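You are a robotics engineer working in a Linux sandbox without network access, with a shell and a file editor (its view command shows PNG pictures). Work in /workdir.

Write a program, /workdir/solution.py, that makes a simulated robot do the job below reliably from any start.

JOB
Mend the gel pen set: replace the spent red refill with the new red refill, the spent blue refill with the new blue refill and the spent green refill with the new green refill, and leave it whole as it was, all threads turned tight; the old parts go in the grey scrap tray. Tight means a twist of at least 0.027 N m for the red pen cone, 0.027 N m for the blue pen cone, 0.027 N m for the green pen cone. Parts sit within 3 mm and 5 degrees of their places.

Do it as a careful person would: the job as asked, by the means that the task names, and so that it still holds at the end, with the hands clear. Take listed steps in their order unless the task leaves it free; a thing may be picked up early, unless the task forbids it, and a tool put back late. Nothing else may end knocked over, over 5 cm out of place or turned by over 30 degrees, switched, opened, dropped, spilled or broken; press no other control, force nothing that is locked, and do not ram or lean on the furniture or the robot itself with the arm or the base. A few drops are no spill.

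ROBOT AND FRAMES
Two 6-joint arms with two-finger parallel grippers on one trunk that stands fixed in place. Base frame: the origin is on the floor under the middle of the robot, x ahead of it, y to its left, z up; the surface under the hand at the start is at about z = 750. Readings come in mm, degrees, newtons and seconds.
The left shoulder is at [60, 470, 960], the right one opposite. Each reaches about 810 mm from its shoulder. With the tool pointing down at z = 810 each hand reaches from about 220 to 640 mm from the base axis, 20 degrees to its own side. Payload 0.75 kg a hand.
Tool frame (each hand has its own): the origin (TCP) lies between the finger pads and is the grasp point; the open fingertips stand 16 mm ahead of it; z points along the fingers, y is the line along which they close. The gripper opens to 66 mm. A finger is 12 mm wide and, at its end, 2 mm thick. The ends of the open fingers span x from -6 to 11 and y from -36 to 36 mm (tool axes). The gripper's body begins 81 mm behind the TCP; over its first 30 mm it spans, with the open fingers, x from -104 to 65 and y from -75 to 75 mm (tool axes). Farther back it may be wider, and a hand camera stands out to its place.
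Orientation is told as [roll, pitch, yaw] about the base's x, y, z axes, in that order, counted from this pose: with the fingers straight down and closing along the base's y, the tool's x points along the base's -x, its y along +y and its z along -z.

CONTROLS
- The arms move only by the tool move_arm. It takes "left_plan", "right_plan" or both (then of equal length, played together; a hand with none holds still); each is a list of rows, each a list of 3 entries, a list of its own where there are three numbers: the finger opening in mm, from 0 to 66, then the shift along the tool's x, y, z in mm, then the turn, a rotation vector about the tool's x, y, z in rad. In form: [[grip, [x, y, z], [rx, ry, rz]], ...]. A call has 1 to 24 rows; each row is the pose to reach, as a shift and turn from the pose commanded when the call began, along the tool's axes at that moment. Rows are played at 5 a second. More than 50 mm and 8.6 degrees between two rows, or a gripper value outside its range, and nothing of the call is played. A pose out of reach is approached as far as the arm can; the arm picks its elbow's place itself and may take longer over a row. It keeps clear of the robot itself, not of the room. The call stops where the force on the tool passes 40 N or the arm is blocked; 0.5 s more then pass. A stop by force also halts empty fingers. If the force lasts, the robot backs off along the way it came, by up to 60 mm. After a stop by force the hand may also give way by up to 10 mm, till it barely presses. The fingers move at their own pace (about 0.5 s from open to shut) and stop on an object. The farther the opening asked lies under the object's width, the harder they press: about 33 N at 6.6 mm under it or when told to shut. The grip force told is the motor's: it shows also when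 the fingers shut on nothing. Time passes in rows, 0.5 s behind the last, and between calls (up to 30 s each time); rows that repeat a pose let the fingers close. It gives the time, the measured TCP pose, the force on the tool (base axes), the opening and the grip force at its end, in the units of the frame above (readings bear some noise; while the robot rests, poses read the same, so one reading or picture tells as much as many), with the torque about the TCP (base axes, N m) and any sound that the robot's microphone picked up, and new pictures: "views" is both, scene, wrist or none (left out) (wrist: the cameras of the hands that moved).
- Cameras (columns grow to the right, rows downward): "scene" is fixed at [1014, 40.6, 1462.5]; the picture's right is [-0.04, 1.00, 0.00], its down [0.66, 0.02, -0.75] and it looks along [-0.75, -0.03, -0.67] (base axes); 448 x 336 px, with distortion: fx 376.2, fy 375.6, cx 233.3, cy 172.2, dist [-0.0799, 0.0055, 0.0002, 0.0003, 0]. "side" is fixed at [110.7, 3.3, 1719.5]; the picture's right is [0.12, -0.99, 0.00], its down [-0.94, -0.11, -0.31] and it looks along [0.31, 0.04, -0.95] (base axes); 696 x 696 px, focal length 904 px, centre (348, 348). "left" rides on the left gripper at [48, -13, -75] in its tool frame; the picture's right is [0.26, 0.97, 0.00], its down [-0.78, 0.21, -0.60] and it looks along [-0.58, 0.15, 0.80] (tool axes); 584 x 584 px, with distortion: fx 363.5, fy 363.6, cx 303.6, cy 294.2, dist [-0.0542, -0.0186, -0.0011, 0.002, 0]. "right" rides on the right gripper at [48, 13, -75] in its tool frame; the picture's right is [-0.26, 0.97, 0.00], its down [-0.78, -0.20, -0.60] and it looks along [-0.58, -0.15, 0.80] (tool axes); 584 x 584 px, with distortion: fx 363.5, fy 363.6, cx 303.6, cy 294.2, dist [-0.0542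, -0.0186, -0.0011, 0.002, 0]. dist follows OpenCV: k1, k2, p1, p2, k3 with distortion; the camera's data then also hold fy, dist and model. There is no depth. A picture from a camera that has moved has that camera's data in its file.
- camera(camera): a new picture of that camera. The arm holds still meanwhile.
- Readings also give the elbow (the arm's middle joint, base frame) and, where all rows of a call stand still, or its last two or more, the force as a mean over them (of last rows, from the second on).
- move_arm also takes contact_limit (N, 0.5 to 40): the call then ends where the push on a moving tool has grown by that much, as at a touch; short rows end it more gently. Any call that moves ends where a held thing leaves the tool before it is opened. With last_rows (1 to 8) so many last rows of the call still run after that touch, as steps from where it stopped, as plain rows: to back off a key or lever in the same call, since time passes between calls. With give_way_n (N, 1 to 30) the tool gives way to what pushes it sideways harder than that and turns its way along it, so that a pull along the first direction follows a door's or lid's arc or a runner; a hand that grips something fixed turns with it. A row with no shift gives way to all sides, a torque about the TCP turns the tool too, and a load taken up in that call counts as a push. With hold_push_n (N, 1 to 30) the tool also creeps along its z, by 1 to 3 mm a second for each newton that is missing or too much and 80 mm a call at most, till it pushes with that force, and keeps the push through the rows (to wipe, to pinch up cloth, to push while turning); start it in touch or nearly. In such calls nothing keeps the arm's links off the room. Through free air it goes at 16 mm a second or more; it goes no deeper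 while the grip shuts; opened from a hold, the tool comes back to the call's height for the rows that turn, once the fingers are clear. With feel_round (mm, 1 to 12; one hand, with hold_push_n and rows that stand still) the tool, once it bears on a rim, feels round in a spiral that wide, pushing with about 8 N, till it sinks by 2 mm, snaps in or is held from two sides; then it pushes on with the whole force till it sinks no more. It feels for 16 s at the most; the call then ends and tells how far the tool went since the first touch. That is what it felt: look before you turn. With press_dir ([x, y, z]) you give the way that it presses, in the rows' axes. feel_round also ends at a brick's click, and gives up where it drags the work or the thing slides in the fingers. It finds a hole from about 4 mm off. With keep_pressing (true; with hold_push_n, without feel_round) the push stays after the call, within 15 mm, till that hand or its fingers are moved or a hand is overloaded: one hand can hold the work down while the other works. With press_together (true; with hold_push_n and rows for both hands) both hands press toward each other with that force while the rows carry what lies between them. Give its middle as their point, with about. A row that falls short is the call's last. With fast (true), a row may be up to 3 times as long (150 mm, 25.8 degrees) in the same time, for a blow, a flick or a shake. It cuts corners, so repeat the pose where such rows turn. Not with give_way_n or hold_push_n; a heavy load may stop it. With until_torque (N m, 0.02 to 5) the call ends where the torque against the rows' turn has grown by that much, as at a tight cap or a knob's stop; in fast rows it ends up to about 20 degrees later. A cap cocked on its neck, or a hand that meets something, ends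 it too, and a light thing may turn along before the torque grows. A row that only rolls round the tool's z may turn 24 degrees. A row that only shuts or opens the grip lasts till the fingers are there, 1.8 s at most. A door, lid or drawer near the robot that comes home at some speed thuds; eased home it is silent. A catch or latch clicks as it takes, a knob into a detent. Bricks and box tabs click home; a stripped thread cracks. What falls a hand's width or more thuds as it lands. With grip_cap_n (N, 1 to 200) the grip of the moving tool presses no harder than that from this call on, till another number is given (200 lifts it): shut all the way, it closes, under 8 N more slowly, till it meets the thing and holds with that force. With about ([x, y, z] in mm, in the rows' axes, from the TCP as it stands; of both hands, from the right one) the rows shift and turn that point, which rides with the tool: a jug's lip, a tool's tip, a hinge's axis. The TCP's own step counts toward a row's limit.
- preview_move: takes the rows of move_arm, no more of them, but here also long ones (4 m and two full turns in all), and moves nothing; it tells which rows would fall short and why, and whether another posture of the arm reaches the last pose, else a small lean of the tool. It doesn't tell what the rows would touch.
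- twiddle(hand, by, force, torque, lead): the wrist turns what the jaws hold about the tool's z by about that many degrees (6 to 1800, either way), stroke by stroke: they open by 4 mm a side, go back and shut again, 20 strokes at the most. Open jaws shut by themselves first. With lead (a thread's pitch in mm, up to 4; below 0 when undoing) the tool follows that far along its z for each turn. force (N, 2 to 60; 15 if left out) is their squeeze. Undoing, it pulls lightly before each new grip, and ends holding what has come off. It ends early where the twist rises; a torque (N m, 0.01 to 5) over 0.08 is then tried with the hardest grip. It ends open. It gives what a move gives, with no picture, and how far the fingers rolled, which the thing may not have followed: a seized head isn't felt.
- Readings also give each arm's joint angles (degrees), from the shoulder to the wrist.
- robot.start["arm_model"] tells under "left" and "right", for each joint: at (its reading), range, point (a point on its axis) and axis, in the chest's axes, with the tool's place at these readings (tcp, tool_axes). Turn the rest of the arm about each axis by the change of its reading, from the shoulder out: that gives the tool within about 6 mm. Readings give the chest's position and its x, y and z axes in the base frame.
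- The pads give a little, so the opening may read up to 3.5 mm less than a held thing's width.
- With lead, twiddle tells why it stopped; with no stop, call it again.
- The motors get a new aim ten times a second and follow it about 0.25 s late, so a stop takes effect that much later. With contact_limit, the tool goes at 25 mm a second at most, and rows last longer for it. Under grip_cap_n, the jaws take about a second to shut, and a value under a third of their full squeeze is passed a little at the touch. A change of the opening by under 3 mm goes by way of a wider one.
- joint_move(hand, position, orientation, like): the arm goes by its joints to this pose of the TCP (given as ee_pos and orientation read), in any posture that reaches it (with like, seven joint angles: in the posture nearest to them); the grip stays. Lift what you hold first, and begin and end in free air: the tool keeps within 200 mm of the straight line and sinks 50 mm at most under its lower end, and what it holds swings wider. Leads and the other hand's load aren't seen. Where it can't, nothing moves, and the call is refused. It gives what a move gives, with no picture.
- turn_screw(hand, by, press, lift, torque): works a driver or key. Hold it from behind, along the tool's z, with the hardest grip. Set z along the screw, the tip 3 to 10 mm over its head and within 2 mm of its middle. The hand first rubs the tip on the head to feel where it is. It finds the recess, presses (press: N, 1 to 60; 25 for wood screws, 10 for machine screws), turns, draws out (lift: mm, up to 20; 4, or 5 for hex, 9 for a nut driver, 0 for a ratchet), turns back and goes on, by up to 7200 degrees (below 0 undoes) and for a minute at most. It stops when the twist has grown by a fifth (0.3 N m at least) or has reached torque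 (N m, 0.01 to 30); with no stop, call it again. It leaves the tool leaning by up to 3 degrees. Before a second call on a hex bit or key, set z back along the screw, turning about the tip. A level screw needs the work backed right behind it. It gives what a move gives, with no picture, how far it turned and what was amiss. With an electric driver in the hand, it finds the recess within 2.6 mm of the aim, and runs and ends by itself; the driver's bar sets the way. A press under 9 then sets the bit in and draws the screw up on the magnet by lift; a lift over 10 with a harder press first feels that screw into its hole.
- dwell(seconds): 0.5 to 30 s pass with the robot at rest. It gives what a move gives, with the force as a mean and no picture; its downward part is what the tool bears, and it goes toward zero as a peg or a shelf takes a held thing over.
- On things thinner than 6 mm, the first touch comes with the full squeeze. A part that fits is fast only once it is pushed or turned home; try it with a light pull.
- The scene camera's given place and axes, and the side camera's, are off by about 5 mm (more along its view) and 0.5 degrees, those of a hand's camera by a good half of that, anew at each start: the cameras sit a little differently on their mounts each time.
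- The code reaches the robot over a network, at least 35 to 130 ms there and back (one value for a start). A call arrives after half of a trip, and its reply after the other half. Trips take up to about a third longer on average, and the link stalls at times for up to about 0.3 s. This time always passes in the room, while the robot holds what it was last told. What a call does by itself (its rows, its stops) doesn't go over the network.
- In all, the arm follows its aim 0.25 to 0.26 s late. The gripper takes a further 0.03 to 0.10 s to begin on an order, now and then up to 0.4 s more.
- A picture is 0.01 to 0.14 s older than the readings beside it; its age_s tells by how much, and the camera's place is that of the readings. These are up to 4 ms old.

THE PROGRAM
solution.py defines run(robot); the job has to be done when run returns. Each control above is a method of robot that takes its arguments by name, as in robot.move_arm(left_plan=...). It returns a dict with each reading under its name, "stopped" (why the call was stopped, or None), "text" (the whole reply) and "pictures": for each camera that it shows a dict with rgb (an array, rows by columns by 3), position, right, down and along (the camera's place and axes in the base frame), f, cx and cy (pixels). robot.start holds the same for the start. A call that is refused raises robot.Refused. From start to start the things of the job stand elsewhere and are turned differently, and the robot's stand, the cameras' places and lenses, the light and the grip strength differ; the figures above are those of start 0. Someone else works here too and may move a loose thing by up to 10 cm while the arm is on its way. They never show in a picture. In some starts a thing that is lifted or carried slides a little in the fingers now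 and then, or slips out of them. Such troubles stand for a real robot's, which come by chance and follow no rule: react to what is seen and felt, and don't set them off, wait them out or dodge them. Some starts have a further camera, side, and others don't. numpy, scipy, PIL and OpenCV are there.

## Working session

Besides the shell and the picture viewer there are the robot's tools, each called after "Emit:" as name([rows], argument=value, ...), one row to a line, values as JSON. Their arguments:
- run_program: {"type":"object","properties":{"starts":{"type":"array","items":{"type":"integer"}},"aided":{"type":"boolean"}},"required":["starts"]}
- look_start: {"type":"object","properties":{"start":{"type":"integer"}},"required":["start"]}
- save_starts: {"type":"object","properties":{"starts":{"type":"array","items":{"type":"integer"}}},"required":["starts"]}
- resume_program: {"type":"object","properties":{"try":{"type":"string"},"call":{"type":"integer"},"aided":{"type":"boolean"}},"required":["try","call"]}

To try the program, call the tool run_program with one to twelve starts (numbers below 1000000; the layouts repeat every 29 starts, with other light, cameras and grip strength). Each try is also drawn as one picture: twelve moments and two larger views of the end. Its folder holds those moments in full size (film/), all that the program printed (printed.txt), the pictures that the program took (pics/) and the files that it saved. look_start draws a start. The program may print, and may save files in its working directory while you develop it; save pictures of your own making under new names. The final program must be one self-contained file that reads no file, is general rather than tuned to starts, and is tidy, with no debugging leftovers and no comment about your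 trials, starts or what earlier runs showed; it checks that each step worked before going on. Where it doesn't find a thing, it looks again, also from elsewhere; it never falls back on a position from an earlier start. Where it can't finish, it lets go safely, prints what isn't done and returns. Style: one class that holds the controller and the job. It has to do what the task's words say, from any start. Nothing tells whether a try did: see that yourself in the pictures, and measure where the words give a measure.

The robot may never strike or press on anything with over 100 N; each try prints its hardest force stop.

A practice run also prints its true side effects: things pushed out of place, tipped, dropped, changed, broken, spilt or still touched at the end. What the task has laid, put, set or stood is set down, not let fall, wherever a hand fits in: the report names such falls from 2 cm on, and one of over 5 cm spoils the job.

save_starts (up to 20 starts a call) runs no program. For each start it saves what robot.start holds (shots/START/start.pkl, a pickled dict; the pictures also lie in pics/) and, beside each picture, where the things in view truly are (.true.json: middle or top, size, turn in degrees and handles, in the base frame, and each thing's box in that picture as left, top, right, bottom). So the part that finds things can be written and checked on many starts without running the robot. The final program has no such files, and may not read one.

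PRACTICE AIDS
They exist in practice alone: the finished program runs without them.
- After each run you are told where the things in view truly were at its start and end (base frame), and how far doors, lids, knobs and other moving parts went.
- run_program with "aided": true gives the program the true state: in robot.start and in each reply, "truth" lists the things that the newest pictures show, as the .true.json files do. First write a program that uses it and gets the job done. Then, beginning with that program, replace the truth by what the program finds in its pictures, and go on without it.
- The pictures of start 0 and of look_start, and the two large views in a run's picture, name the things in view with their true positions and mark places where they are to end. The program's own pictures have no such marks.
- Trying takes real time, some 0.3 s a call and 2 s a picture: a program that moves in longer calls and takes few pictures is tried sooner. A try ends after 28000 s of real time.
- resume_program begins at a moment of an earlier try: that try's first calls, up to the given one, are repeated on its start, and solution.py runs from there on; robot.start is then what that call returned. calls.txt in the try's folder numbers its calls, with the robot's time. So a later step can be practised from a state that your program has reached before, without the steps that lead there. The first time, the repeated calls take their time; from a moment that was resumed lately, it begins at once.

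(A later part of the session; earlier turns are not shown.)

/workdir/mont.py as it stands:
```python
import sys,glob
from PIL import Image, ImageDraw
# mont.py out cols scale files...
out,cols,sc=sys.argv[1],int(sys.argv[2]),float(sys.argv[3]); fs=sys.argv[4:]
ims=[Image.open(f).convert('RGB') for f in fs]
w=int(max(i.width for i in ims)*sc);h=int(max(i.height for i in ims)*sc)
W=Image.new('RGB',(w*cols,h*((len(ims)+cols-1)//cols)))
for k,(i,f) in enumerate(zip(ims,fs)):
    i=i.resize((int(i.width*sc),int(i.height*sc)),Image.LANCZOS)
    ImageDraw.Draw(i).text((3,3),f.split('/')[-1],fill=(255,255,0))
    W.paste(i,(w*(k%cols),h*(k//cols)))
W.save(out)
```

```bash
cd /workdir && cat job.py
```

```text
from core import *

SIDE = {"left": 1, "right": -1}
PADS = np.array([3.0, 0, 7.0])
TIPS = np.array([2.0, 0, 14.0])
PINCH = np.array([4.0, 0, 12.0])
UPRIGHT = tool_axes(92)
WOUND = tool_axes(92, 0, 300)
HOLDING = tool_axes(45, 82)
TRAVEL = 950.0
TWIST_GRIP = 22


class Job(Core):
    # looking
    def look(self, hands, names):
        if self.standing:
            self.assume(self.standing, 0 * EZ, EZ, BOARD, 0.3)
        return self.fit([(self.view(h), list(names) + ([h] if self.arm[h]["width"] > 60 else [])) for h in hands])

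    def expect(self, hands, name, others=(), least=8):
        """Look, and insist that a thing is seen where it is thought to be."""
        if self.look(hands, [name] + [other for other in others if other != name])[name] < least:
            raise Trouble(f"the {name} is not where it was")

    def landmarks(self):
        pens = [c for c in COLOURS if self.nodes[c + " barrel"]["parent"] == "stand"]
        return ["stand"] + [c + " barrel" for c in pens] + [c + " cap" for c in pens if self.nodes[c + " cap"]["parent"] == c + " barrel"]

    def hole(self, colour):
        R, p = self.pose("stand")
        return p + R[:, 1] * HOLE[colour]

    def overlook(self, hand, place, attempt=0):
        """A picture of the bench round a place from high up; each attempt takes it from elsewhere."""
        aside, back = ((50, 120), (-10, 150), (130, 150), (50, 60))[attempt % 4]
        p = np.array([np.clip(place[0] - back, 260, 400), np.clip(place[1] * SIDE[hand] + aside, -60, 360) * SIDE[hand], 1040])
        R, at = self.pose(hand)
        if at[2] < TRAVEL:
            self.move(hand, R, np.r_[at[:2], TRAVEL + 20])
        self.swing(hand, tool_axes(-SIDE[hand] * 10, 20), p)
        return self.view(hand)

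    def find_stand(self, hand, near, moved):
        for attempt in range(4):
            view = self.overlook(hand, near, attempt)
            score, place, yaw = self.seek_stand(view)
            if score < 0.2:
                continue
            R, p = turn(EZ * yaw), np.r_[place, STAND]
            if moved:
                self.add("stand", None, R, p, self.spread([30, 30, 0.2], [0, 0, 5]))
            points = np.array([[0, y, 55.0] for y in HOLE.values()])
            self.sighted(view, "stand", points, p + points @ R.T)
            if sum(self.fit([(view, self.landmarks())]).values()) > 60:
                return view
        raise Trouble("the pen stand is not found")

    def find_part(self, name, near, view=None):
        """Find a refill in its block, or a cap or cone that stands on the board."""
        for attempt in range(4):
            view = view if view and not attempt else self.overlook("left", near, attempt)
            scores = self.seek_part(view, name)
            for _ in range(3):
                score, place = peak(scores)
                if score < 0.12:
                    break
                self.add(name, None, np.eye(3), np.r_[place, BOARD], self.spread([2.5, 2.5, 0.2], [0.5, 0.5, 0]))
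                if self.fit([(view, [name])])[name] >= (22 if name.endswith("refill") else 12):
                    return
                scores[np.linalg.norm(GRID - place, axis=2) < 25] = 0
        raise Trouble(f"the {name} is not found")

    def find_tray(self, near):
        for attempt in range(4):
            score, place, yaw = self.seek_tray(self.overlook("right", near, attempt))
            if score > 0.15:
                return self.add("tray", None, turn(EZ * yaw), np.r_[place, BOARD + 4], self.spread(0, 0))
        raise Trouble("the scrap tray is not found")

    def survey(self):
        scene = self.view("scene", self.robot.start)
        score, place, yaw = self.seek_stand(scene)
        known = score > 0.2
        self.add("stand", None, turn(EZ * yaw), np.r_[place if known else GRID.mean((0, 1)), STAND], self.spread([10, 10, 0.2], [0, 0, 2]))
        for c in COLOURS:
            self.add(c + " barrel", "stand", np.eye(3), np.array([0, HOLE[c], -37.0]), self.spread([0.2, 0.2, 0.1], [0.3, 0.3, 0]))
            for kind, z in (("cap", 111), ("cone", 113), ("spent", 8)):
                self.add(f"{c} {kind}", c + " barrel", np.eye(3), z * EZ, self.spread(0.1, 0))
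        view = self.find_stand("left", self.point("stand", 0) + 60 * EY, not known)
        for c in COLOURS:
            self.find_part(c + " refill", self.point("stand", 0) + 150 * EY, view)
        self.rest("left")
        self.find_stand("right", self.point("stand", 0), False)
        self.find_tray(self.seek_tray(scene)[1])
        self.work = self.clear_spot([330, 70], 35)

    def clear_spot(self, wish, room):
        """The place on the board nearest to a wish that has room round it."""
        free = GRID[..., 0] > 260
        for name, node in self.nodes.items():
            if node["parent"] is None and name not in HANDS and not name.endswith("camera"):
                R, p = self.pose(name)
                half = {"stand": (32, 115), "tray": (90, 45)}.get(name, (22, 22) if name.endswith("refill") else (6, 6))
                free &= np.linalg.norm((np.abs((GRID - p[:2]) @ R[:2, :2]) - half).clip(0), axis=2) > room
        return np.r_[peak(np.where(free, -np.linalg.norm(GRID - wish, axis=2), -np.inf))[1], BOARD]

    # handling
    def rest(self, hand):
        R, p = self.pose(hand)
        if p[2] < TRAVEL - 10:
            self.move(hand, R, np.r_[p[:2], TRAVEL])
        self.swing(hand, UPRIGHT if hand == "left" else tool_axes(40, 20), np.array([300.0, SIDE[hand] * 260.0, 1010.0]))

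    def fingers(self, hand, opening, **options):
        """Take the load off the arm, then move the fingers."""
        self.play(hand, [self.relax(hand)] * 3, [self.arm[hand]["grip"]] * 2 + [opening], **options)

    def holds(self, hand, name):
        low, high = WIDTH[name.split()[1]]
        return low < self.arm[hand]["width"] < high

    def take(self, hand, name, height, force=200):
        """Shut the fingers on a part at a height along it; from now on it rides with the hand."""
        opening = self.arm[hand]["grip"]
        self.fingers(hand, 0, grip_cap_n=force)
        if not self.holds(hand, name):
            self.fingers(hand, opening)
            raise Trouble(f"the fingers missed the {name}")
        R, p = self.relative(name, hand)
        at = (p + R[:, 2] * height) * [1, 0, 1]
        R = turn(np.cross(R[:, 2], unit(R[:, 2] * [1, 0, 1]))) @ R
        self.add(name, hand, R, at - R[:, 2] * height, self.spread(0.3, [0.4, 0.4, 0]))
        self.may_have_slid(name, 1.0, 1.0)

    def check_held(self, hand, name, hands=None, others=()):
        if not self.holds(hand, name):
            raise Trouble(f"the {name} has left the fingers")
        self.may_have_slid(name, 1.0, 1.0)
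        self.expect(hands or [hand], name, others, 2 if name.endswith("spent") else 6)

    def carrying(self, hand, name, R, foot, axis=EZ):
        """The tool pose near the axes R that puts a held part's foot at a place and its axis along a direction."""
        Rp, pp = self.relative(name, hand)
        for _ in range(2):
            R = turn(np.cross((R @ Rp)[:, 2], axis)) @ R
        return R, foot - R @ pp

    def seat(self, hand, name, axes, goal, z, hands, others, tolerance, depth, force=2.5):
        """Lead the foot of a held part into or over an opening, which lies at z along the node goal, or in the stand."""
        def mouth():
            return self.hole(name.split()[0]) if goal == "stand" else self.point(goal, z)

        for attempt in range(12):
            R, p = self.carrying(hand, name, axes, mouth() + 5 * EZ, self.pose(goal)[0][:, 2])
            self.move(hand, R, p + 5 * EZ, p, step=5)
            aside = turn(EZ * 2.4 * attempt) @ EX * tolerance * min(attempt // 3, 2)
            for ease in (1.0, 1.4):
                self.may_have_slid(name, 0.2, 0.3)
                self.expect(hands, name, [goal] + others, 6)
                foot = self.relative(name, hand)[1]
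                if not self.steer(hand, foot, mouth() + aside, (tolerance * ease, tolerance * ease, 2.0), above=4.5):
                    break
            height = self.point(name, 0)[2] - mouth()[2]
            if self.sink(hand, foot, height + depth, force) > height + 2.6:
                return
            if not self.holds(hand, name):
                break
        raise Trouble(f"the {name} does not go into place")

    # the barrel, in the right hand
    def level(self, p):
        """Axes of the right tool for gripping an upright thing at p from the side."""
        return tool_axes(azimuth_of(p - SHOULDER["right"]) - 23, 82)

    def grip_barrel(self, colour):
        barrel = colour + " barrel"
        R = self.level(self.point(barrel, 82))
        back = unit(R[:, 2] * [-1, -1, 0])
        self.swing("right", R, self.point(barrel, 82) + back * 70 + 110 * EZ, grip=26)
        self.move("right", R, self.point(barrel, 92) + back * 70, self.point(barrel, 92) + back * 45)
        self.loosen("stand", self.spread([1.5, 1.5, 0], [0, 0, 0.5]))
        self.expect(["right"], barrel, self.landmarks())
        self.move("right", R, self.point(barrel, 82) - R @ PADS, step=15)
        self.expect(["right"], barrel, self.landmarks())
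        self.steer("right", PADS, self.point(barrel, 82), (1.5, 0.9, 1.5))
        self.take("right", barrel, 82)

    def to_work(self, colour):
        barrel = colour + " barrel"
        R, p = self.pose("right")
        self.move("right", R, p + 50 * EZ, step=12)
        self.move("right", R, p + 50 * EZ - 75 * EX)
        R, p = self.carrying("right", barrel, HOLDING, self.work)
        self.move("right", R, p + 55 * EZ, p + 12 * EZ)
        self.check_held("right", barrel)
        self.stand_firm(colour)

    def stand_firm(self, colour):
        barrel = colour + " barrel"
        if not self.set_down("right", *self.carrying("right", barrel, HOLDING, self.work)):
            raise Trouble(f"the {barrel} does not reach the board")
        self.may_have_slid(barrel, 0.3, 0.3)
        self.standing = barrel

    def put_back(self, colour):
        barrel, hole = colour + " barrel", self.hole(colour)
        R, p = self.pose("right")
        self.standing = None
        self.move("right", R, p + 62 * EZ)
        R, p = self.carrying("right", barrel, self.level(hole), hole)
        self.move("right", R, p + 18 * EZ - 75 * EX, p + 18 * EZ)
        self.swing("left", tool_axes(-60, 25), hole + [-45, 105, 150], grip=66)
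        self.loosen("stand", self.spread([1.5, 1.5, 0], [0, 0, 0.5]))
        self.check_held("right", barrel, HANDS, self.landmarks())
        self.seat("right", barrel, self.level(hole), "stand", 0, ["left"], self.landmarks(), 0.8, 6)
        self.expect(["left"], barrel, self.landmarks())
        R, p = self.carrying("right", barrel, self.level(hole), self.hole(colour) - 37 * EZ)
        self.set_down("right", R, p)
        if self.point(barrel, 0)[2] > STAND - 31:
            raise Trouble(f"the {barrel} sticks in its hole")
        self.fingers("right", 20)
        self.add(barrel, "stand", np.eye(3), np.array([0, HOLE[colour], -37.0]), self.spread([0.7, 0.7, 0.1], [1.0, 1.0, 0]))
        self.expect(HANDS, barrel, self.landmarks())

    def draw_spent(self, colour):
        barrel, spent = colour + " barrel", colour + " spent"
        R = self.level(self.point(barrel, 0))
        self.move("right", R, self.point(spent, 120) - R @ PINCH, step=15)
        self.expect(HANDS, barrel, self.landmarks() + [spent])
        self.steer("right", PINCH, self.point(spent, 120), (1.5, 1.0, 1.0))
        self.take("right", spent, 120)
        R, p = self.pose("right")
        self.move("right", R, p + 20 * EZ, step=5)
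        self.move("right", R, p + 135 * EZ, step=12)
        self.check_held("right", spent, ["left"], self.landmarks())
        self.move("right", R, p + 155 * EZ, p + 155 * EZ - 70 * EX)

    def scrap(self, colour):
        spent = colour + " spent"
        self.find_tray(self.point("tray", 0))
        Rt, pt = self.pose("tray")
        along = Rt[:, 0] * np.sign(Rt[:, 0] @ (pt - SHOULDER["right"]))
        foot = pt - 64 * along + Rt[:, 1] * HOLE[colour] * 0.18 + 11 * EZ
        R, p = self.carrying("right", spent, tool_axes(azimuth_of(along)), foot, along)
        self.swing("right", R, p + 180 * EZ)
        self.move("right", R, p + 30 * EZ)
        self.move("right", R, p, step=10)
        if not self.holds("right", spent):
            raise Trouble(f"the {spent} refill has left the fingers")
        self.fingers("right", 14)
        self.attach(spent, "tray", self.spread(0, 0))
        self.move("right", R, p + 180 * EZ)

    # cap, cone and new refill, in the left hand
    def come_over(self, R, name, height, others):
        """Bring the open left fingertips from above round an upright part, to a height along it."""
        self.expect(["left"], name, others)
        self.move("left", R, self.point(name, height + 16) - R @ TIPS, self.point(name, height + 2) - R @ TIPS, step=12)
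        self.expect(HANDS if others else ["left"], name, others)
        self.steer("left", TIPS, self.point(name, height), (0.9, 1.0, 1.3))

    def travel(self, place, grip=None):
        """Bring the left hand high over a place."""
        R, p = self.pose("left")
        if p[2] < TRAVEL - 10:
            self.move("left", R, np.r_[p[:2], TRAVEL])
        self.swing("left", UPRIGHT, np.r_[place[:2], TRAVEL], grip=grip)

    def park(self, name, wish):
        spot = self.clear_spot(wish, 32)
        self.travel(spot)
        R, p = self.carrying("left", name, UPRIGHT, spot)
        self.move("left", R, p + 18 * EZ)
        self.check_held("left", name)
        R, p = self.carrying("left", name, UPRIGHT, spot)
        if not self.set_down("left", R, p):
            raise Trouble(f"the {name} does not reach the board")
        self.add(name, None, np.eye(3), np.r_[self.pose(name)[1][:2], BOARD], self.spread([1.5, 1.5, 0.3], 0))
        self.fingers("left", 22)
        self.move("left", R, p + 40 * EZ)
        self.expect(["left"], name)

    def pick(self, name, height, force):
        """Take a part that stands on the board."""
        self.travel(self.point(name, 0), 22)
        self.move("left", UPRIGHT, self.point(name, height + 50) - UPRIGHT @ TIPS)
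        self.loosen(name, self.spread([1.5, 1.5, 0], 0))
        self.come_over(UPRIGHT, name, height, [])
        self.take("left", name, height, force)
        R, p = self.pose("left")
        self.move("left", R, p + 20 * EZ, step=8)

    def bring_over(self, name, barrel, height):
        self.travel(self.point(barrel, 0))
        R, p = self.carrying("left", name, UPRIGHT, self.point(barrel, height + 6), self.pose(barrel)[0][:, 2])
        self.move("left", R, p, step=8)
        self.check_held("left", name, HANDS, [barrel])
        self.steer("left", self.relative(name, "left")[1], self.point(barrel, height), (1.0, 1.0, 2.5))

    def roll(self, degrees, grip, rise=0.0, **options):
        """Move the left fingers, then roll the wrist about the line through the fingertips' grip point."""
        path = [self.relax("left")] * 2
        R0, p0, _ = forward("left", path[0])
        n = int(np.ceil(abs(degrees) / 23))
        for k in np.arange(1, n + 1) / n:
            R = R0 @ turn(np.radians(degrees) * k * EZ)
            path.append(inverse("left", R, p0 + (R0 - R) @ TIPS + rise * k * EZ, path[-1]))
        self.play("left", path, [self.arm["left"]["grip"]] + [grip] * (n + 1), **options)

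    def uncap(self, colour):
        barrel, cap = colour + " barrel", colour + " cap"
        self.travel(self.point(cap, 0), 22)
        self.come_over(UPRIGHT, cap, 22, [barrel])
        self.take("left", cap, 22)
        R, p = self.pose("left")
        self.standing = None
        self.move("left", R, p + 42 * EZ, step=6, learn=False)
        self.check_held("left", cap, HANDS, [barrel, colour + " cone"])
        if self.relative(cap, barrel)[1][2] < 130:
            raise Trouble(f"the {cap} does not come off")
        self.park(cap, [285, 225])
        self.stand_firm(colour)

    def uncone(self, colour):
        barrel, cone = colour + " barrel", colour + " cone"
        self.travel(self.point(cone, 0), 18)
        self.move("left", UPRIGHT, self.point(cone, 50))
        self.expect(["left"], cone, [barrel])
        self.roll(300, 18)
        self.come_over(WOUND, cone, 6.0, [barrel])
        for stroke in range(3):
            self.roll(-300, 0, 1.2, grip_cap_n=TWIST_GRIP)
            if not self.holds("left", cone):
                raise Trouble(f"the fingers missed the {cone}")
            self.add(cone, barrel, np.eye(3), min(114.25 + 1.25 * stroke, 116.3) * EZ, self.spread([0.1, 0.1, 0.6], 0))
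            if stroke < 2:
                self.roll(300, 17)
                self.expect(["left"], cone, [barrel])
                self.steer("left", TIPS, self.point(cone, 6))
        self.expect(HANDS, cone, [barrel])
        self.take("left", cone, 6, TWIST_GRIP)
        R, p = self.pose("left")
        self.move("left", R, p + 28 * EZ, step=6, learn=False)
        self.check_held("left", cone, HANDS, [barrel])
        if self.relative(cone, barrel)[1][2] < 130:
            raise Trouble(f"the {cone} does not come off")
        self.park(cone, [285, 175])

    def fetch_refill(self, colour):
        refill = colour + " refill"
        block = [c + " refill" for c in COLOURS if self.nodes[c + " refill"]["parent"] is None]
        R = tool_axes(azimuth_of(self.point(refill, 0) - SHOULDER["left"]), 13)
        self.swing("left", R, self.point(refill, 185) - R @ PINCH, grip=18)
        self.loosen(refill, self.spread([1.5, 1.5, 0], 0))
        self.expect(["left"], refill, block, 15)
        self.move("left", R, self.point(refill, 135) - R @ PINCH)
        self.expect(["left"], refill, block, 15)
        self.move("left", R, self.point(refill, 109.5) - R @ PINCH, step=10)
        self.expect(["left"], refill, least=15)
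        self.steer("left", PINCH, self.point(refill, 109))
        self.take("left", refill, 109)
        R, p = self.pose("left")
        self.move("left", R, p + 45 * EZ, step=10)
        self.move("left", R, p + 145 * EZ)
        self.check_held("left", refill)

    def insert(self, colour):
        refill, barrel = colour + " refill", colour + " barrel"
        axes = tool_axes(azimuth_of(self.work - SHOULDER["left"]), 13)
        self.move("left", *self.carrying("left", refill, axes, self.point(barrel, 142)))
        self.check_held("left", refill, HANDS, [barrel])
        self.seat("left", refill, axes, barrel, 121, HANDS, [], 0.5, 4.5)
        for height in (60, 20):
            self.expect(HANDS, barrel, [refill] * (height > 20))
            R, p = self.carrying("left", refill, axes, self.point(barrel, height), self.pose(barrel)[0][:, 2])
            self.move("left", R, p, step=8, learn=False)
        self.fingers("left", 16)
        self.add(refill, barrel, np.eye(3), 8 * EZ, self.spread([0.3, 0.3, 0.5], 0))
        self.move("left", R, p + 45 * EZ, step=12)
        self.expect(HANDS, refill, [barrel], 6)

    def screw_on(self, colour):
        barrel, cone = colour + " barrel", colour + " cone"
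        self.pick(cone, 5.5, TWIST_GRIP)
        self.bring_over(cone, barrel, 140)
        self.seat("left", cone, UPRIGHT, barrel, 121, HANDS, [], 0.7, 7, 4.0)
        stops = 0
        for stroke in range(8):
            first = self.arm["left"]["q"][5]
            self.roll(300, 0, -1.2 * (stroke < 3), grip_cap_n=TWIST_GRIP, until_torque=0.045)
            rolled = np.degrees(self.arm["left"]["q"][5] - first)
            stops = stops + 1 if self.reply["stopped"] else 0
            if self.reply["stopped"] and rolled < 220:
                self.roll(80, 0)
            self.add(cone, barrel, np.eye(3), max(114.75 - 1.25 * stroke, 113) * EZ, self.spread([0.1, 0.1, 0.6], 0))
            self.roll(np.degrees(first - self.arm["left"]["q"][5]), 17)
            if stops == 2 and stroke > 2:
                return
            self.expect(HANDS, cone, [barrel])
            self.steer("left", TIPS, self.point(cone, 5.5))
        raise Trouble(f"the {cone} does not get tight")

    def cap_on(self, colour):
        barrel, cap = colour + " barrel", colour + " cap"
        self.travel(self.point(cap, 0))
        self.stand_firm(colour)
        self.pick(cap, 22, 200)
        self.bring_over(cap, barrel, 136)
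        self.seat("left", cap, UPRIGHT, barrel, 122, HANDS, [], 0.7, 4, 9.0)
        R, p = self.carrying("left", cap, UPRIGHT, self.point(barrel, 111), self.pose(barrel)[0][:, 2])
        if self.set_down("left", R, p, 20.0, until="snap") != "snap":
            raise Trouble(f"the {cap} does not snap on")
        self.fingers("left", 22)
        self.add(cap, barrel, np.eye(3), 111 * EZ, self.spread([0.1, 0.1, 0.3], 0))
        self.move("left", UPRIGHT, self.point(cap, 80))
        self.expect(["left"], cap, [barrel])

    def withdraw(self):
        R, p = self.pose("right")
        back = unit(R[:, 2] * [-1, -1, 0])
        self.move("right", R, p + 4 * EZ + 25 * back, p + 20 * EZ + 55 * back, p + 110 * EZ + 70 * back)
        self.rest("left")

    def mend(self, colour):
        self.grip_barrel(colour)
        self.to_work(colour)
        self.uncap(colour)
        self.uncone(colour)
        self.rest("left")
        self.put_back(colour)
        self.draw_spent(colour)
        self.rest("left")
        self.scrap(colour)
        self.grip_barrel(colour)
        self.to_work(colour)
        self.fetch_refill(colour)
        self.insert(colour)
        self.screw_on(colour)
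        self.cap_on(colour)
        self.rest("left")
        self.put_back(colour)
        self.withdraw()
```

```bash
cd /workdir && cat dbg.py solution.py lg.sh last.sh; ls runs | tail -20
```

```text
import numpy as np, cv2, pickle, time, sys
from PIL import Image
from core import *
np.set_printoptions(precision=2,suppress=True,linewidth=220)
LOG=open('log.txt','w',buffering=1) if '/runs/' in __import__('os').getcwd() else sys.stdout
def log(*a): print(*a,file=LOG)
def node_of(k):
    w=k.split()
    return w[1]+' spent' if w[0]=='spent' else w[1]+' refill' if w[0]=='new' else 'tray' if 'tray' in k else 'stand' if k=='pen stand' else k.replace(' pen','')
SAVE=True
def overlay(s,view):
    im=cv2.resize(np.clip(view['rgb']*1.4,0,255).astype(np.uint8),None,fx=2,fy=2,interpolation=cv2.INTER_CUBIC)
    for v,name,(rows,off,found,nrm,u),dil in s.seen:
        if v is view:
            for uu,o,f,n in zip(u,off,found,nrm):
                cv2.circle(im,tuple(np.int32(uu*2+1)),1,(255,255,0) if f and abs(o-dil)<1 else (0,255,255),-1)
                if f and abs(o-dil)>=1: cv2.circle(im,tuple(np.int32((uu+o*n)*2+1)),1,(255,0,255),-1)
    return Image.fromarray(im)
def summary(s):
    return ' '.join(f"{v['camera'][0].upper()}:{name[0]+name.split()[-1][:4] if ' ' in name else name[:4]} {int((m[2]&(abs(m[1]-dil)<1)).sum())}/{len(m[1])}" for v,name,m,dil in s.seen if len(m[1])>3)
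class Counter:
    def __init__(s,r): s.r=r; s.n=0; s.start=r.start; s.Refused=r.Refused
    def __getattr__(s,k):
        def f(**a):
            out=getattr(s.r,k)(**a); s.n+=1; return out
        return f
class Dbg:
    nfit=0
    def mark(s,label):
        log('MARK',label,'call',s.robot.n)
        d={k:v for k,v in s.__dict__.items() if k not in('robot','seen')}; d['reply']={k:v for k,v in s.reply.items() if k!='pictures'}
        pickle.dump((d,s.robot.n),open(f'state_{label}.pkl','wb'))
    @classmethod
    def resume(c,robot,run,label):
        s=c.__new__(c); d,n=pickle.load(open(f'/workdir/runs/{run}/state_{label}.pkl','rb')); s.__dict__.update(d); s.robot=Counter(robot); s.robot.n=n; return s
    def fit(s,sights):
        s.nfit+=1
        if SAVE: pickle.dump(({k:v for k,v in s.__dict__.items() if k not in('robot','seen','reply')},[({**v,'rgb':v['rgb'].astype(np.uint8)},n) for v,n in sights],s.reply.get('truth')),open(f'fit{s.nfit:03d}.pkl','wb'))
        a=super().fit(sights)
        for view,_ in sights: overlay(s,view).save(f"fit{s.nfit:03d}_{view['camera'].split()[0]}.jpg",quality=85)
        log(f'  fit{s.nfit:03d}',summary(s))
        s.tr(*[k for k in s.__dict__.get('focus',[]) if node_of(k) in a] or ['-'])
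        return a
    def tr(s,*keys):
        for t in s.reply.get('truth') or []:
            if any(k in t['name'] for k in keys):
                n=node_of(t['name']); e=''
                if n in s.nodes:
                    R,p=s.pose(n); e=f"est mid {(p+R[:,2]*dict(barrel=60.5,cone=9.7,cap=18.5,spent=64,refill=64).get(n.split()[-1],0)).round(1)} tilt {np.degrees(R[:2,2]).round(1)}"
                log('     TRUE',n,t.get('centre',t.get('top')),'y',t['yaw'],'t',t.get('tilt'),e)
    def show(s,h,tag=''):
        a=s.arm[h];r=s.reply;R,p=s.pose(h)
        log(f"{s.robot.n:3d} {tag:7s}{h[0]} t{r['t']:6.1f} p",p.round(1),'lag',np.degrees(a['aim']-a['q']).round(1),'F',a['force'],'T',r[h+'_ft_torque'],'B %.1f'%s.bearing(h),'w',a['width'],r.get(h+'_grip_force'),(r['stopped'] or '')[:70],
              {k:v for k,v in r.items() if k.replace('left_','').replace('right_','') not in ('t','ee_pos','orientation','force','ft_torque','width','grip_force','joint angles','elbow','chest position','chest axes','stopped','text','pictures','truth','mean force') and 'allow' not in k and 'stop' not in k} or '')
    def play(s,h,*a,**k):
        r=super().play(h,*a,**k); f=sys._getframe(1)
        while f.f_code.co_name in('follow',): f=f.f_back
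        s.show(h,f.f_code.co_name); return r
    def steer(s,h,local,goal,*a,**k):
        r=super().steer(h,local,goal,*a,**k); R,p=s.pose(h); log('    miss',(goal-p-R@local).round(1),'tilt',np.degrees(R[:2,2]).round(1),'steps',r); return r

STEPS='survey grip_barrel to_work uncap uncone put_back draw_spent scrap fetch_refill insert screw_on cap_on withdraw'.split()
def marked(cls):
    for n in STEPS:
        def f(s,*a,n=n,**k):
            log('==',n,*a); r=getattr(super(cls,s),n)(*a,**k); s.nmark=s.__dict__.get('nmark',0)+1; s.mark(f'{s.nmark:02d}_{n}'); return r
        setattr(cls,n,f)
    return cls
import sys; sys.path.insert(0,'/workdir')
from dbg import *
from job import *
import traceback
@marked
class X(Dbg,Job): pass
def run(robot):
    s=X(Counter(robot)); s.standing=None
    try:
        s.survey()
        for c in COLOURS:
            s.focus=[f'{c} pen barrel',f'{c} pen cap',f'{c} pen cone',f'new {c} refill',f'spent {c} refill']
            s.mend(c)
    except Exception:
        log(traceback.format_exc()); s.mark('failed')
        for c in HANDS+('scene',): s.view(c)
sed -e 's/  */ /g' -e 's/\[ /[/g' -e 's/ \]/]/g' -e 's/TRUE //' -e 's/\.0\([],]\)/\1/g' -e 's/\.0 / /g' ${1:-$(/workdir/last.sh)}/log.txt | sed -e "${3:-s/lag \[[^]]*\] //}" | cut -c1-${2:-230}
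ls -d /workdir/runs/* | tail -${1:-1} | head -1
020_start2
021_start1
022_start1
023_start1
024_start1
025_start1
026_start1
027_start1
028_start1
028_start15
028_start2
028_start20
028_start23
028_start7
029_start1
029_start15
029_start2
029_start20
029_start23
029_start7
```

```bash
cd /workdir && sed -n 355,405p core.py; for s in 1 15; do echo "=== $s"; ./lg.sh runs/029_start$s 200 | tail -32; done
```

```text
            if not keep.any():
                continue
            world, X, u, samples = world[keep], X[keep], u[keep], samples[keep]
            along, outward = (pixels(view, X + 0.05 * samples[:, k:k + 3] @ M) - u for k in (3, 6))
            normal = np.c_[along[:, 1], -along[:, 0]]
            normal *= (np.sign((normal * outward).sum(1)) / np.linalg.norm(normal, axis=1).clip(1e-9))[:, None]
            g = np.stack([((pixels(view, X + 0.01 * e) - u) * normal).sum(1) * 100 for e in Rc], 1)
            rows = np.c_[g, np.cross(world, g)] @ (J - Jc)
            reach = np.minimum(3 * np.sqrt(((rows @ self.cov) * rows).sum(1).clip(0)) + 3, limit)
            out.append((rows, *find_edges(view, u, normal, colour, reach), normal, u))
        return [np.concatenate(part) for part in zip(*out)]

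    def fit(self, sights):
        """Refine the estimate from (view, names) pairs; tell for each view and name how many outline samples agree.

        Each outline may also seem a little swollen and shifted in its picture."""
        prior, n = {name: dict(node) for name, node in self.nodes.items()}, len(self.cov)
        pairs = [(view, name) for view, names in sights for name in names]
        cov = np.diag(np.r_[np.zeros(n), np.tile([0.5, 0.25, 0.25], len(pairs)) ** 2])
        cov[:n, :n], x = self.cov, np.zeros(len(cov))
        for limit in (30, 20, 12, 7, 4, 3, 3):
            seen, blocks = [self.measure(view, name, limit) for view, name in pairs], []
            for k, (rows, offset, found, normal, _) in enumerate(seen):
                blocks.append(np.c_[rows, np.zeros((len(rows), 3 * len(pairs))), offset + rows @ x[:n]])
                blocks[k][:, n + 3 * k:n + 3 * k + 3] = np.c_[np.ones(len(rows)), normal]
                blocks[k] = blocks[k][found]
            rows, offsets = np.vstack(blocks)[:, :-1], np.vstack(blocks)[:, -1]
            used = np.abs(rows).sum(0) > 0
            rows = rows[:, used]
            for scale in np.array([1, 0.5, 0.3, 0.25]) * limit:
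                weight = 1 / (1 + ((offsets - rows @ x[used]) / scale) ** 2) ** 2 / max(0.7, limit / 6) ** 2
                information = (rows.T * weight) @ rows
                gain = cov[:, used] @ np.linalg.inv(np.eye(used.sum()) + information @ cov[np.ix_(used, used)])
                x = gain @ (rows.T @ (weight * offsets))
            self.shift_state(prior, x)
        cov = (cov - gain @ information @ cov[used])[:n, :n]
        self.cov = (cov + cov.T) / 2
        self.seen = [(view, name, m, x[n + 3 * k]) for k, ((view, name), m) in enumerate(zip(pairs, seen))]
        agree = {}
        for (_, name), block in zip(pairs, blocks):
            agree[name] = agree.get(name, 0) + int((np.abs(block[:, -1] - block[:, :-1] @ x) < 1.0).sum())
        return agree

    def view(self, camera, reply=None):
        picture = (reply or self.read(self.robot.camera(camera=camera)))["pictures"][camera]
        return dict(camera=camera + " camera", rgb=np.asarray(picture["rgb"], np.float32), dist=np.array(picture.get("dist", [0] * 5), float),
                    f=np.array([picture["f"], picture.get("fy", picture["f"])]), c=np.array([picture["cx"], picture["cy"]]))

    # search
    def project(self, view, points):
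        R, p = self.pose(view["camera"])
=== 1
 10 swing r t 19.4 p [404.2 -26.1 957.7] F [-4. -7.4 1.9] T [0.05, -0.18, -0.17] B 2 w 26 0 
 11 move r t 21 p [425.3 -17.3 861.5] F [-4.1 -6.1 3.4] T [0.15, -0.12, -0.12] B 2.4 w 26 0 
 fit006 R:rbarr 28/34 R:stan 33/38 R:bbarr 15/17 R:rcap 14/24
 red barrel [460, 0, 827] y -90 t 0 est mid [464.2 3.7 827.4] tilt [0. 0.1]
 red cap [460, -1, 897] y -90 t 0 est mid [464.2 3.8 896.4] tilt [0. 0.1]
 13 move r t 22.2 p [457.1 2.4 852.] F [-4.7 -7.2 4.2] T [0.1, -0.23, -0.08] B 3 w 26 0 
 fit007 R:rbarr 29/34 R:stan 25/28 R:rcap 14/24
 red barrel [460, 0, 827] y -90 t 0 est mid [464.4 3.9 827.4] tilt [-0.1 0.]
 red cap [460, -1, 897] y -90 t 0 est mid [464.3 3.9 896.4] tilt [-0.1 0.]
 15 steer r t 23.1 p [457.4 2.1 852.2] F [3.1 2.4 -1.5] T [-0.06, 0.18, 0.15] B -1.1 w 26 0.1 
 16 steer r t 23.9 p [458. 0.7 852.9] F [2.1 2.9 -1.3] T [-0.11, 0.2, 0.17] B -1 w 26 0 
 miss [0.5 0.3 -0.1] tilt [51. 25.] steps 2
 17 fingersr t 25.2 p [458.1 0.4 852.9] F [1.5 3.3 0.2] T [0.03, -0.22, -0.03] B 1.1 w 8 28.2 
 18 fingersr t 26.6 p [458.1 0.2 853.] F [1.8 2.8 -4.3] T [0.06, -0.28, -0.07] B -3.4 w 26.2 0 
Traceback (most recent call last):
 File "solution.py", line 13, in run
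 s.mend(c)
 ~~~~~~^^^
 File "/workdir/job.py", line 426, in mend
 self.grip_barrel(colour)
 ~~~~~~~~~~~~~~~~^^^^^^^^
 File "/workdir/dbg.py", line 66, in f
 log('==',n,*a); r=getattr(super(cls,s),n)(*a,**k); s.nmark=s.__dict__.get('nmark',0)+1; s.mark(f'{s.nmark:02d}_{n}'); return r
 ~~~~~~~~~~~~~~~~~~~~~~~^^^^^^^^
 File "/workdir/job.py", line 187, in grip_barrel
 self.take("right", barrel, 82)
 ~~~~~~~~~^^^^^^^^^^^^^^^^^^^^^
 File "/workdir/job.py", line 129, in take
 raise Trouble(f"the fingers missed the {name}")
core.Trouble: the fingers missed the red barrel

MARK failed call 18
=== 15
 13 move r t 20.1 p [455.4 1.3 851.4] F [0.3 0.6 -6.3] T [0.09, -0.21, -0.07] B -5.9 w 26.2 0 
 14 steer r t 20.9 p [456.4 0.6 853.3] F [1.8 2.3 -1.2] T [-0.05, 0.11, 0.13] B -0.8 w 26.2 0.1 
 miss [0.2 -0.5 -0.5] tilt [50.8 25.3] steps 2
 15 fingersr t 22.2 p [456.6 0.2 853.2] F [1.2 2.2 0.] T [-0.02, -0.13, -0.04] B 0.5 w 8.7 33.1 
MARK 02_grip_barrel call 15
== to_work red
 16 move r t 23.8 p [456.2 0.1 902.7] F [5.3 8.1 -7.2] T [0.06, -0.2, -0.06] B -6 w 8.7 32.6 
 17 move r t 25 p [381.4 2.1 903.4] F [2.8 8.6 -6.3] T [-0.07, 0.08, 0.15] B -5.5 w 8.7 32.9 
 18 move r t 26.7 p [325. 63.9 857.9] F [-2.1 -6.9 5.1] T [-0.08, 0.16, -0.06] B 3.6 w 8.7 32.5 
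 fit008 R:rbarr 3/14
 red barrel [327, 66, 833] y -77 t 1 est mid [328.4 68.3 831.3] tilt [-0.9 -0.8]
Traceback (most recent call last):
 File "solution.py", line 13, in run
 s.mend(c)
 ~~~~~~^^^
 File "/workdir/job.py", line 427, in mend
 self.to_work(colour)
 ~~~~~~~~~~~~^^^^^^^^
 File "/workdir/dbg.py", line 66, in f
 log('==',n,*a); r=getattr(super(cls,s),n)(*a,**k); s.nmark=s.__dict__.get('nmark',0)+1; s.mark(f'{s.nmark:02d}_{n}'); return r
 ~~~~~~~~~~~~~~~~~~~~~~~^^^^^^^^
 File "/workdir/job.py", line 196, in to_work
 self.check_held("right", barrel)
 ~~~~~~~~~~~~~~~^^^^^^^^^^^^^^^^^
 File "/workdir/job.py", line 140, in check_held
 self.expect(hands or [hand], name, others, 2 if name.endswith("spent") else 6)
 ~~~~~~~~~~~^^^^^^^^^^^^^^^^^^^^^^^^^^^^^^^^^^^^^^^^^^^^^^^^^^^^^^^^^^^^^^^^^^^
 File "/workdir/job.py", line 24, in expect
 raise Trouble(f"the {name} is not where it was")
core.Trouble: the red barrel is not where it was

MARK failed call 19
```

```bash
cd /workdir && sed -n 325,355p core.py; ls runs/029_start15 runs/029_start15/pics; python mont.py m.png 3 0.55 runs/029_start1/fit007_right.jpg runs/029_start15/fit007_right.jpg runs/029_start15/fit008_right.jpg; for s in 2 7 20 23; do grep -h "fingers" runs/029_start$s/log.txt | sed 's/.* w / w /' | tr '\n' ';'; echo; done
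```

```text
            rows = [sides(eye, 113, 1.7, 117, 1.7, 3), rim(eye, 117.5, 1.7, 1, 3)]
        elif kind == "cap":
            rows = [sides(eye, 31, 5.7, 36, 5.7, 4), rim(eye, 31, 5.7, -1, 7), rim(eye, 37, 5.2, 1, 9, True)]
        elif kind == "cone":
            rows = [sides(eye, 0.5, 4.8, 7, 4.8, 5), sides(eye, 9, 4.45, 18.5, 1.9, 7), rim(eye, 0, 4.8, -1, 13, parent in HANDS), rim(eye, 19.4, 1.65, 1, 5, True)]
        return [(colour, np.vstack(rows))]

    def hidden(self, eye, points):
        """Which points lie behind a finger as seen from eye."""
        behind = np.zeros(len(points), bool)
        for hand in HANDS:
            R, p = self.pose(hand)
            for side in (1, -1):
                axes = R * [1, side, 1]
                start = FINGER[:, :3] @ ((eye - p) @ axes - EY * self.arm[hand]["width"] / 2) + FINGER[:, 3] - 0.3
                rate = (points - eye) @ axes @ FINGER[:, :3].T + 1e-9
                behind |= np.where(rate < 0, -start / rate, 0).max(1) < np.where(rate > 0, -start / rate, 1).min(1).clip(max=1)
        return behind

    def measure(self, view, name, limit):
        """Compare one node's outline with a picture: state rows, offsets in pixels, which were found, normals, pixels."""
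        (Rc, pc, Jc), (R, p, J) = self.locate(view["camera"]), self.locate(name)
        out = [(np.zeros((0, len(self.cov))), np.zeros(0), np.zeros(0, bool), np.zeros((0, 2)), np.zeros((0, 2)))]
        for colour, samples in self.outline(name, R.T @ (pc - p)):
            world = samples[:, :3] @ R.T + p
            X, M = (world - pc) @ Rc, R.T @ Rc
            u = pixels(view, X)
            keep = (X[:, 2] > 20) & (np.abs(X[:, :2]).max(1) < 1.1 * X[:, 2]) & (u > 4).all(1) & (u < np.array(view["rgb"].shape[1::-1]) - 5).all(1)
            if colour:
                keep &= ~self.hidden(pc, world)
            if not keep.any():
runs/029_start15:
calls.txt
film
film.png
fit001.pkl
fit001_left.jpg
fit002.pkl
fit002_left.jpg
fit003.pkl
fit003_left.jpg
fit004.pkl
fit004_left.jpg
fit005.pkl
fit005_right.jpg
fit006.pkl
fit006_right.jpg
fit007.pkl
fit007_right.jpg
fit008.pkl
fit008_right.jpg
log.txt
pics
printed.txt
solution.py
state_01_survey.pkl
state_02_grip_barrel.pkl
state_failed.pkl

runs/029_start15/pics:
000_left.json
000_left.png
000_right.json
000_right.png
000_scene.json
000_scene.png
000_side.json
000_side.png
002_left.json
002_left.png
006_right.json
006_right.png
008_right.json
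008_right.png
012_right.json
012_right.png
014_right.json
014_right.png
022_right.json
022_right.png
023_left.json
023_left.png
024_right.json
024_right.png
025_scene.json
025_scene.png
 w 10.0 26.4  ; w 11.3 25.9  ; w 22.0 0.0  ; w 8.5 18.3  ; w 21.8 0.0  ; w 19.6 0.1  ; w 2.4 26.5  ;
 w 10.2 24.0  ; w 11.5 24.3  ; w 22.4 0.1  ; w 8.6 23.8  ; w 21.7 0.0  ; w 19.8 0.1  ; w 2.2 24.2  ;
 w 8.4 26.2  ; w 11.0 25.8  ; w 22.1 0.0  ; w 8.9 19.1  ; w 21.7 0.0  ; w 20.1 0.0  ; w 0.6 25.9  ; w 19.4 0.0  ;    raise Trouble(f"the fingers missed the {name}");core.Trouble: the fingers missed the red spent;
 w 10.1 26.3  ; w 11.1 25.9  ; w 22.4 0.0  ; w 8.4 19.8  ; w 22.5 0.1  ; w 20.0 0.1  ; w 2.0 25.9  ; w 14.1 0.0  ; w 9.9 26.1  ; w 3.2 26.1  ; w 15.6 0.1  ; w 8.8 19.3  ;
```

View /workdir/m.png

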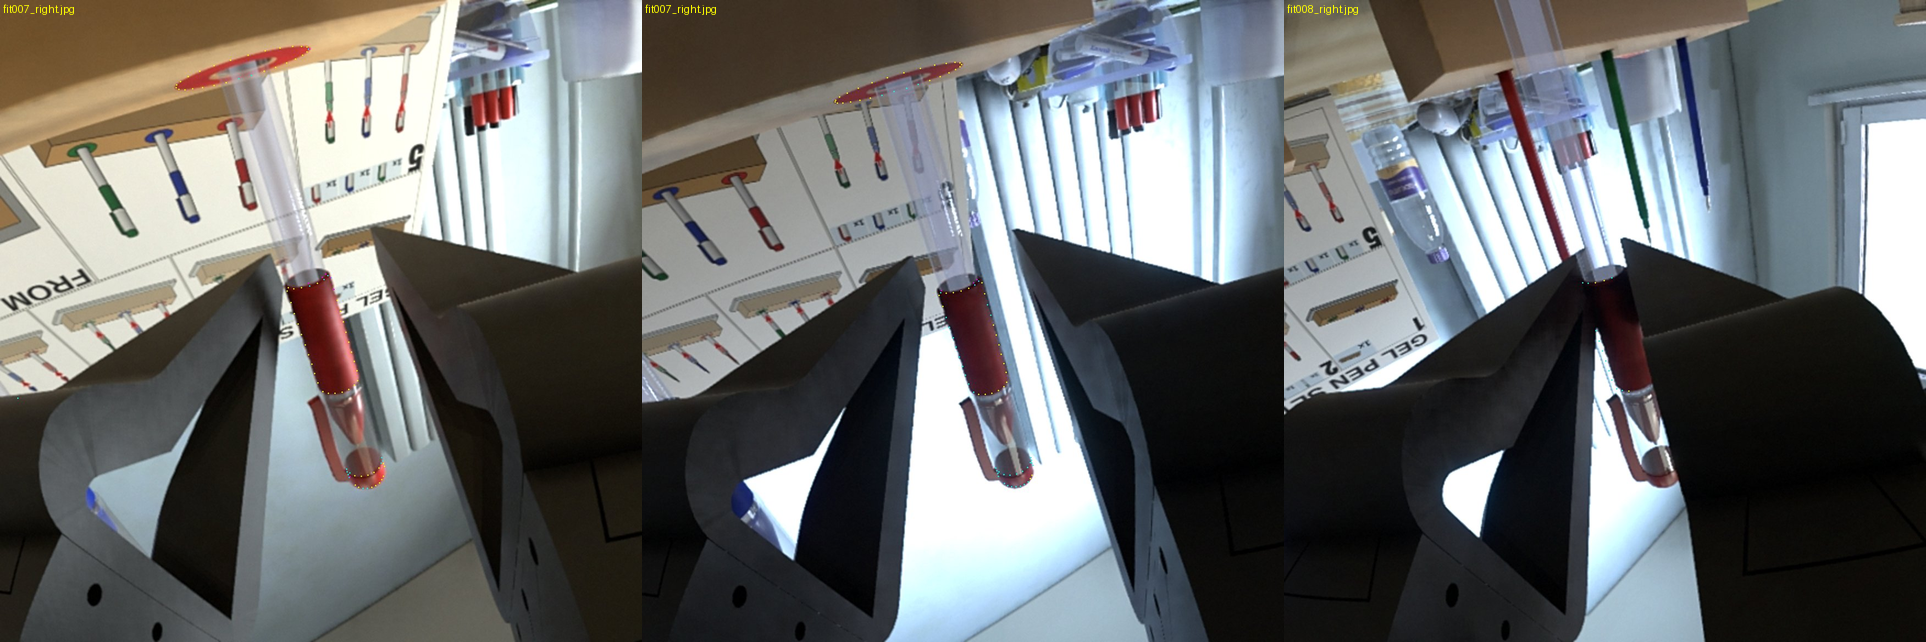

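```bash
cd /workdir && for s in 2 20; do echo "=== $s"; ./lg.sh runs/029_start$s 200 | sed -n '/== draw_spent/,/Traceback/p'; done; ls runs/029_start2/fit*jpg | tail -4; ls runs/029_start20/fit*jpg | tail -3; ls runs/029_start7/fit*jpg | tail -3
```

```text
=== 2
== draw_spent red
122 move r t 137.4 p [452.2 144. 895.2] F [6.2 13.1 -7.7] T [0.03, -0.18, -0.16] B -6.3 w 19.6 0 
 fit028 L:rbarr 28/28 L:stan 50/56 L:bcap 16/24 L:gcap 23/24 L:left 50/68 R:rbarr 29/34 R:rspen 4/9
 red barrel [461, 150, 827] y -81 t 0 est mid [460.8 150.6 827.4] tilt [0. -0.3]
 red spent [461, 150, 839] y -81 t 0 est mid [460.8 150.6 838.9] tilt [0. -0.3]
125 move r t 138.5 p [451.4 143.2 899.9] F [6.5 13.7 -7.3] T [-0.02, 0.03, 0.05] B -6.1 w 19.6 0.1 
 miss [-0.1 0.8 0.6] tilt [47.2 31.4] steps 1
126 fingersr t 139.9 p [451. 142.9 900.] F [-0.4 2.3 -0.1] T [-0.01, -0.15, -0.05] B 0.1 w 2.4 26.5 
127 move r t 141.5 p [451.6 143.1 919.] F [4.5 11.7 -6.3] T [0.04, -0.16, -0.16] B -5.5 w 2.4 25.6 
128 move r t 144.1 p [451. 142.6 1034.6] F [0.1 2.4 -5.6] T [-0.02, -0.09, -0.07] B -5.8 w 2.4 26.9 
 fit029 L:stan 68/76 L:rbarr 32/34 L:bbarr 32/34 L:gbarr 30/34 L:bcap 24/24 L:gcap 23/24 L:left 62/68
 red barrel [460, 150, 827] y -83 t 0 est mid [460.6 150.6 827.4] tilt [-0. -0.3]
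 red spent [462, 149, 974] y -82 t 1 est mid [462.6 149.2 973.6] tilt [-0.4 0.1]
Traceback (most recent call last):
=== 20
== draw_spent red
110 move r t 126.9 p [451.8 99. 897.7] F [5.5 11.5 -7.2] T [0.03, -0.22, -0.07] B -5.9 w 20.1 0 
 fit028 L:rbarr 29/31 L:stan 51/56 L:bcap 16/24 L:gcap 22/22 L:left 55/68 R:rbarr 29/34 R:rspen 4/9
 red barrel [459, 102, 827] y -97 t 0 est mid [464. 104. 827.5] tilt [-0.4 -0.]
 red spent [459, 102, 839] y -97 t 0 est mid [463.9 104.1 838.9] tilt [-0.4 -0.]
113 move r t 128 p [454. 97.2 899.] F [5.9 12.4 -7.3] T [0.11, -0.07, -0.26] B -5.9 w 20.1 0 
114 move r t 128.7 p [454.4 97.2 901.1] F [-0.3 -0.1 -4.6] T [-0.07, -0.02, 0.05] B -4.7 w 20.1 0.1 
 miss [-0.5 0.9 -0.5] tilt [48.2 29.9] steps 2
115 fingersr t 130.1 p [454. 97.5 901.5] F [-1.4 -1.8 0.8] T [-0.05, -0.04, 0.06] B 0.6 w 0.6 25.9 
116 fingersr t 131.4 p [454.2 97.6 901.8] F [-0.9 -1.9 -0.6] T [-0.1, -0.01, 0.09] B -0.9 w 19.4 0 
Traceback (most recent call last):
runs/029_start2/fit027_right.jpg
runs/029_start2/fit028_left.jpg
runs/029_start2/fit028_right.jpg
runs/029_start2/fit029_left.jpg
runs/029_start20/fit027_right.jpg
runs/029_start20/fit028_left.jpg
runs/029_start20/fit028_right.jpg
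runs/029_start7/fit028_left.jpg
runs/029_start7/fit028_right.jpg
runs/029_start7/fit029_left.jpg
```

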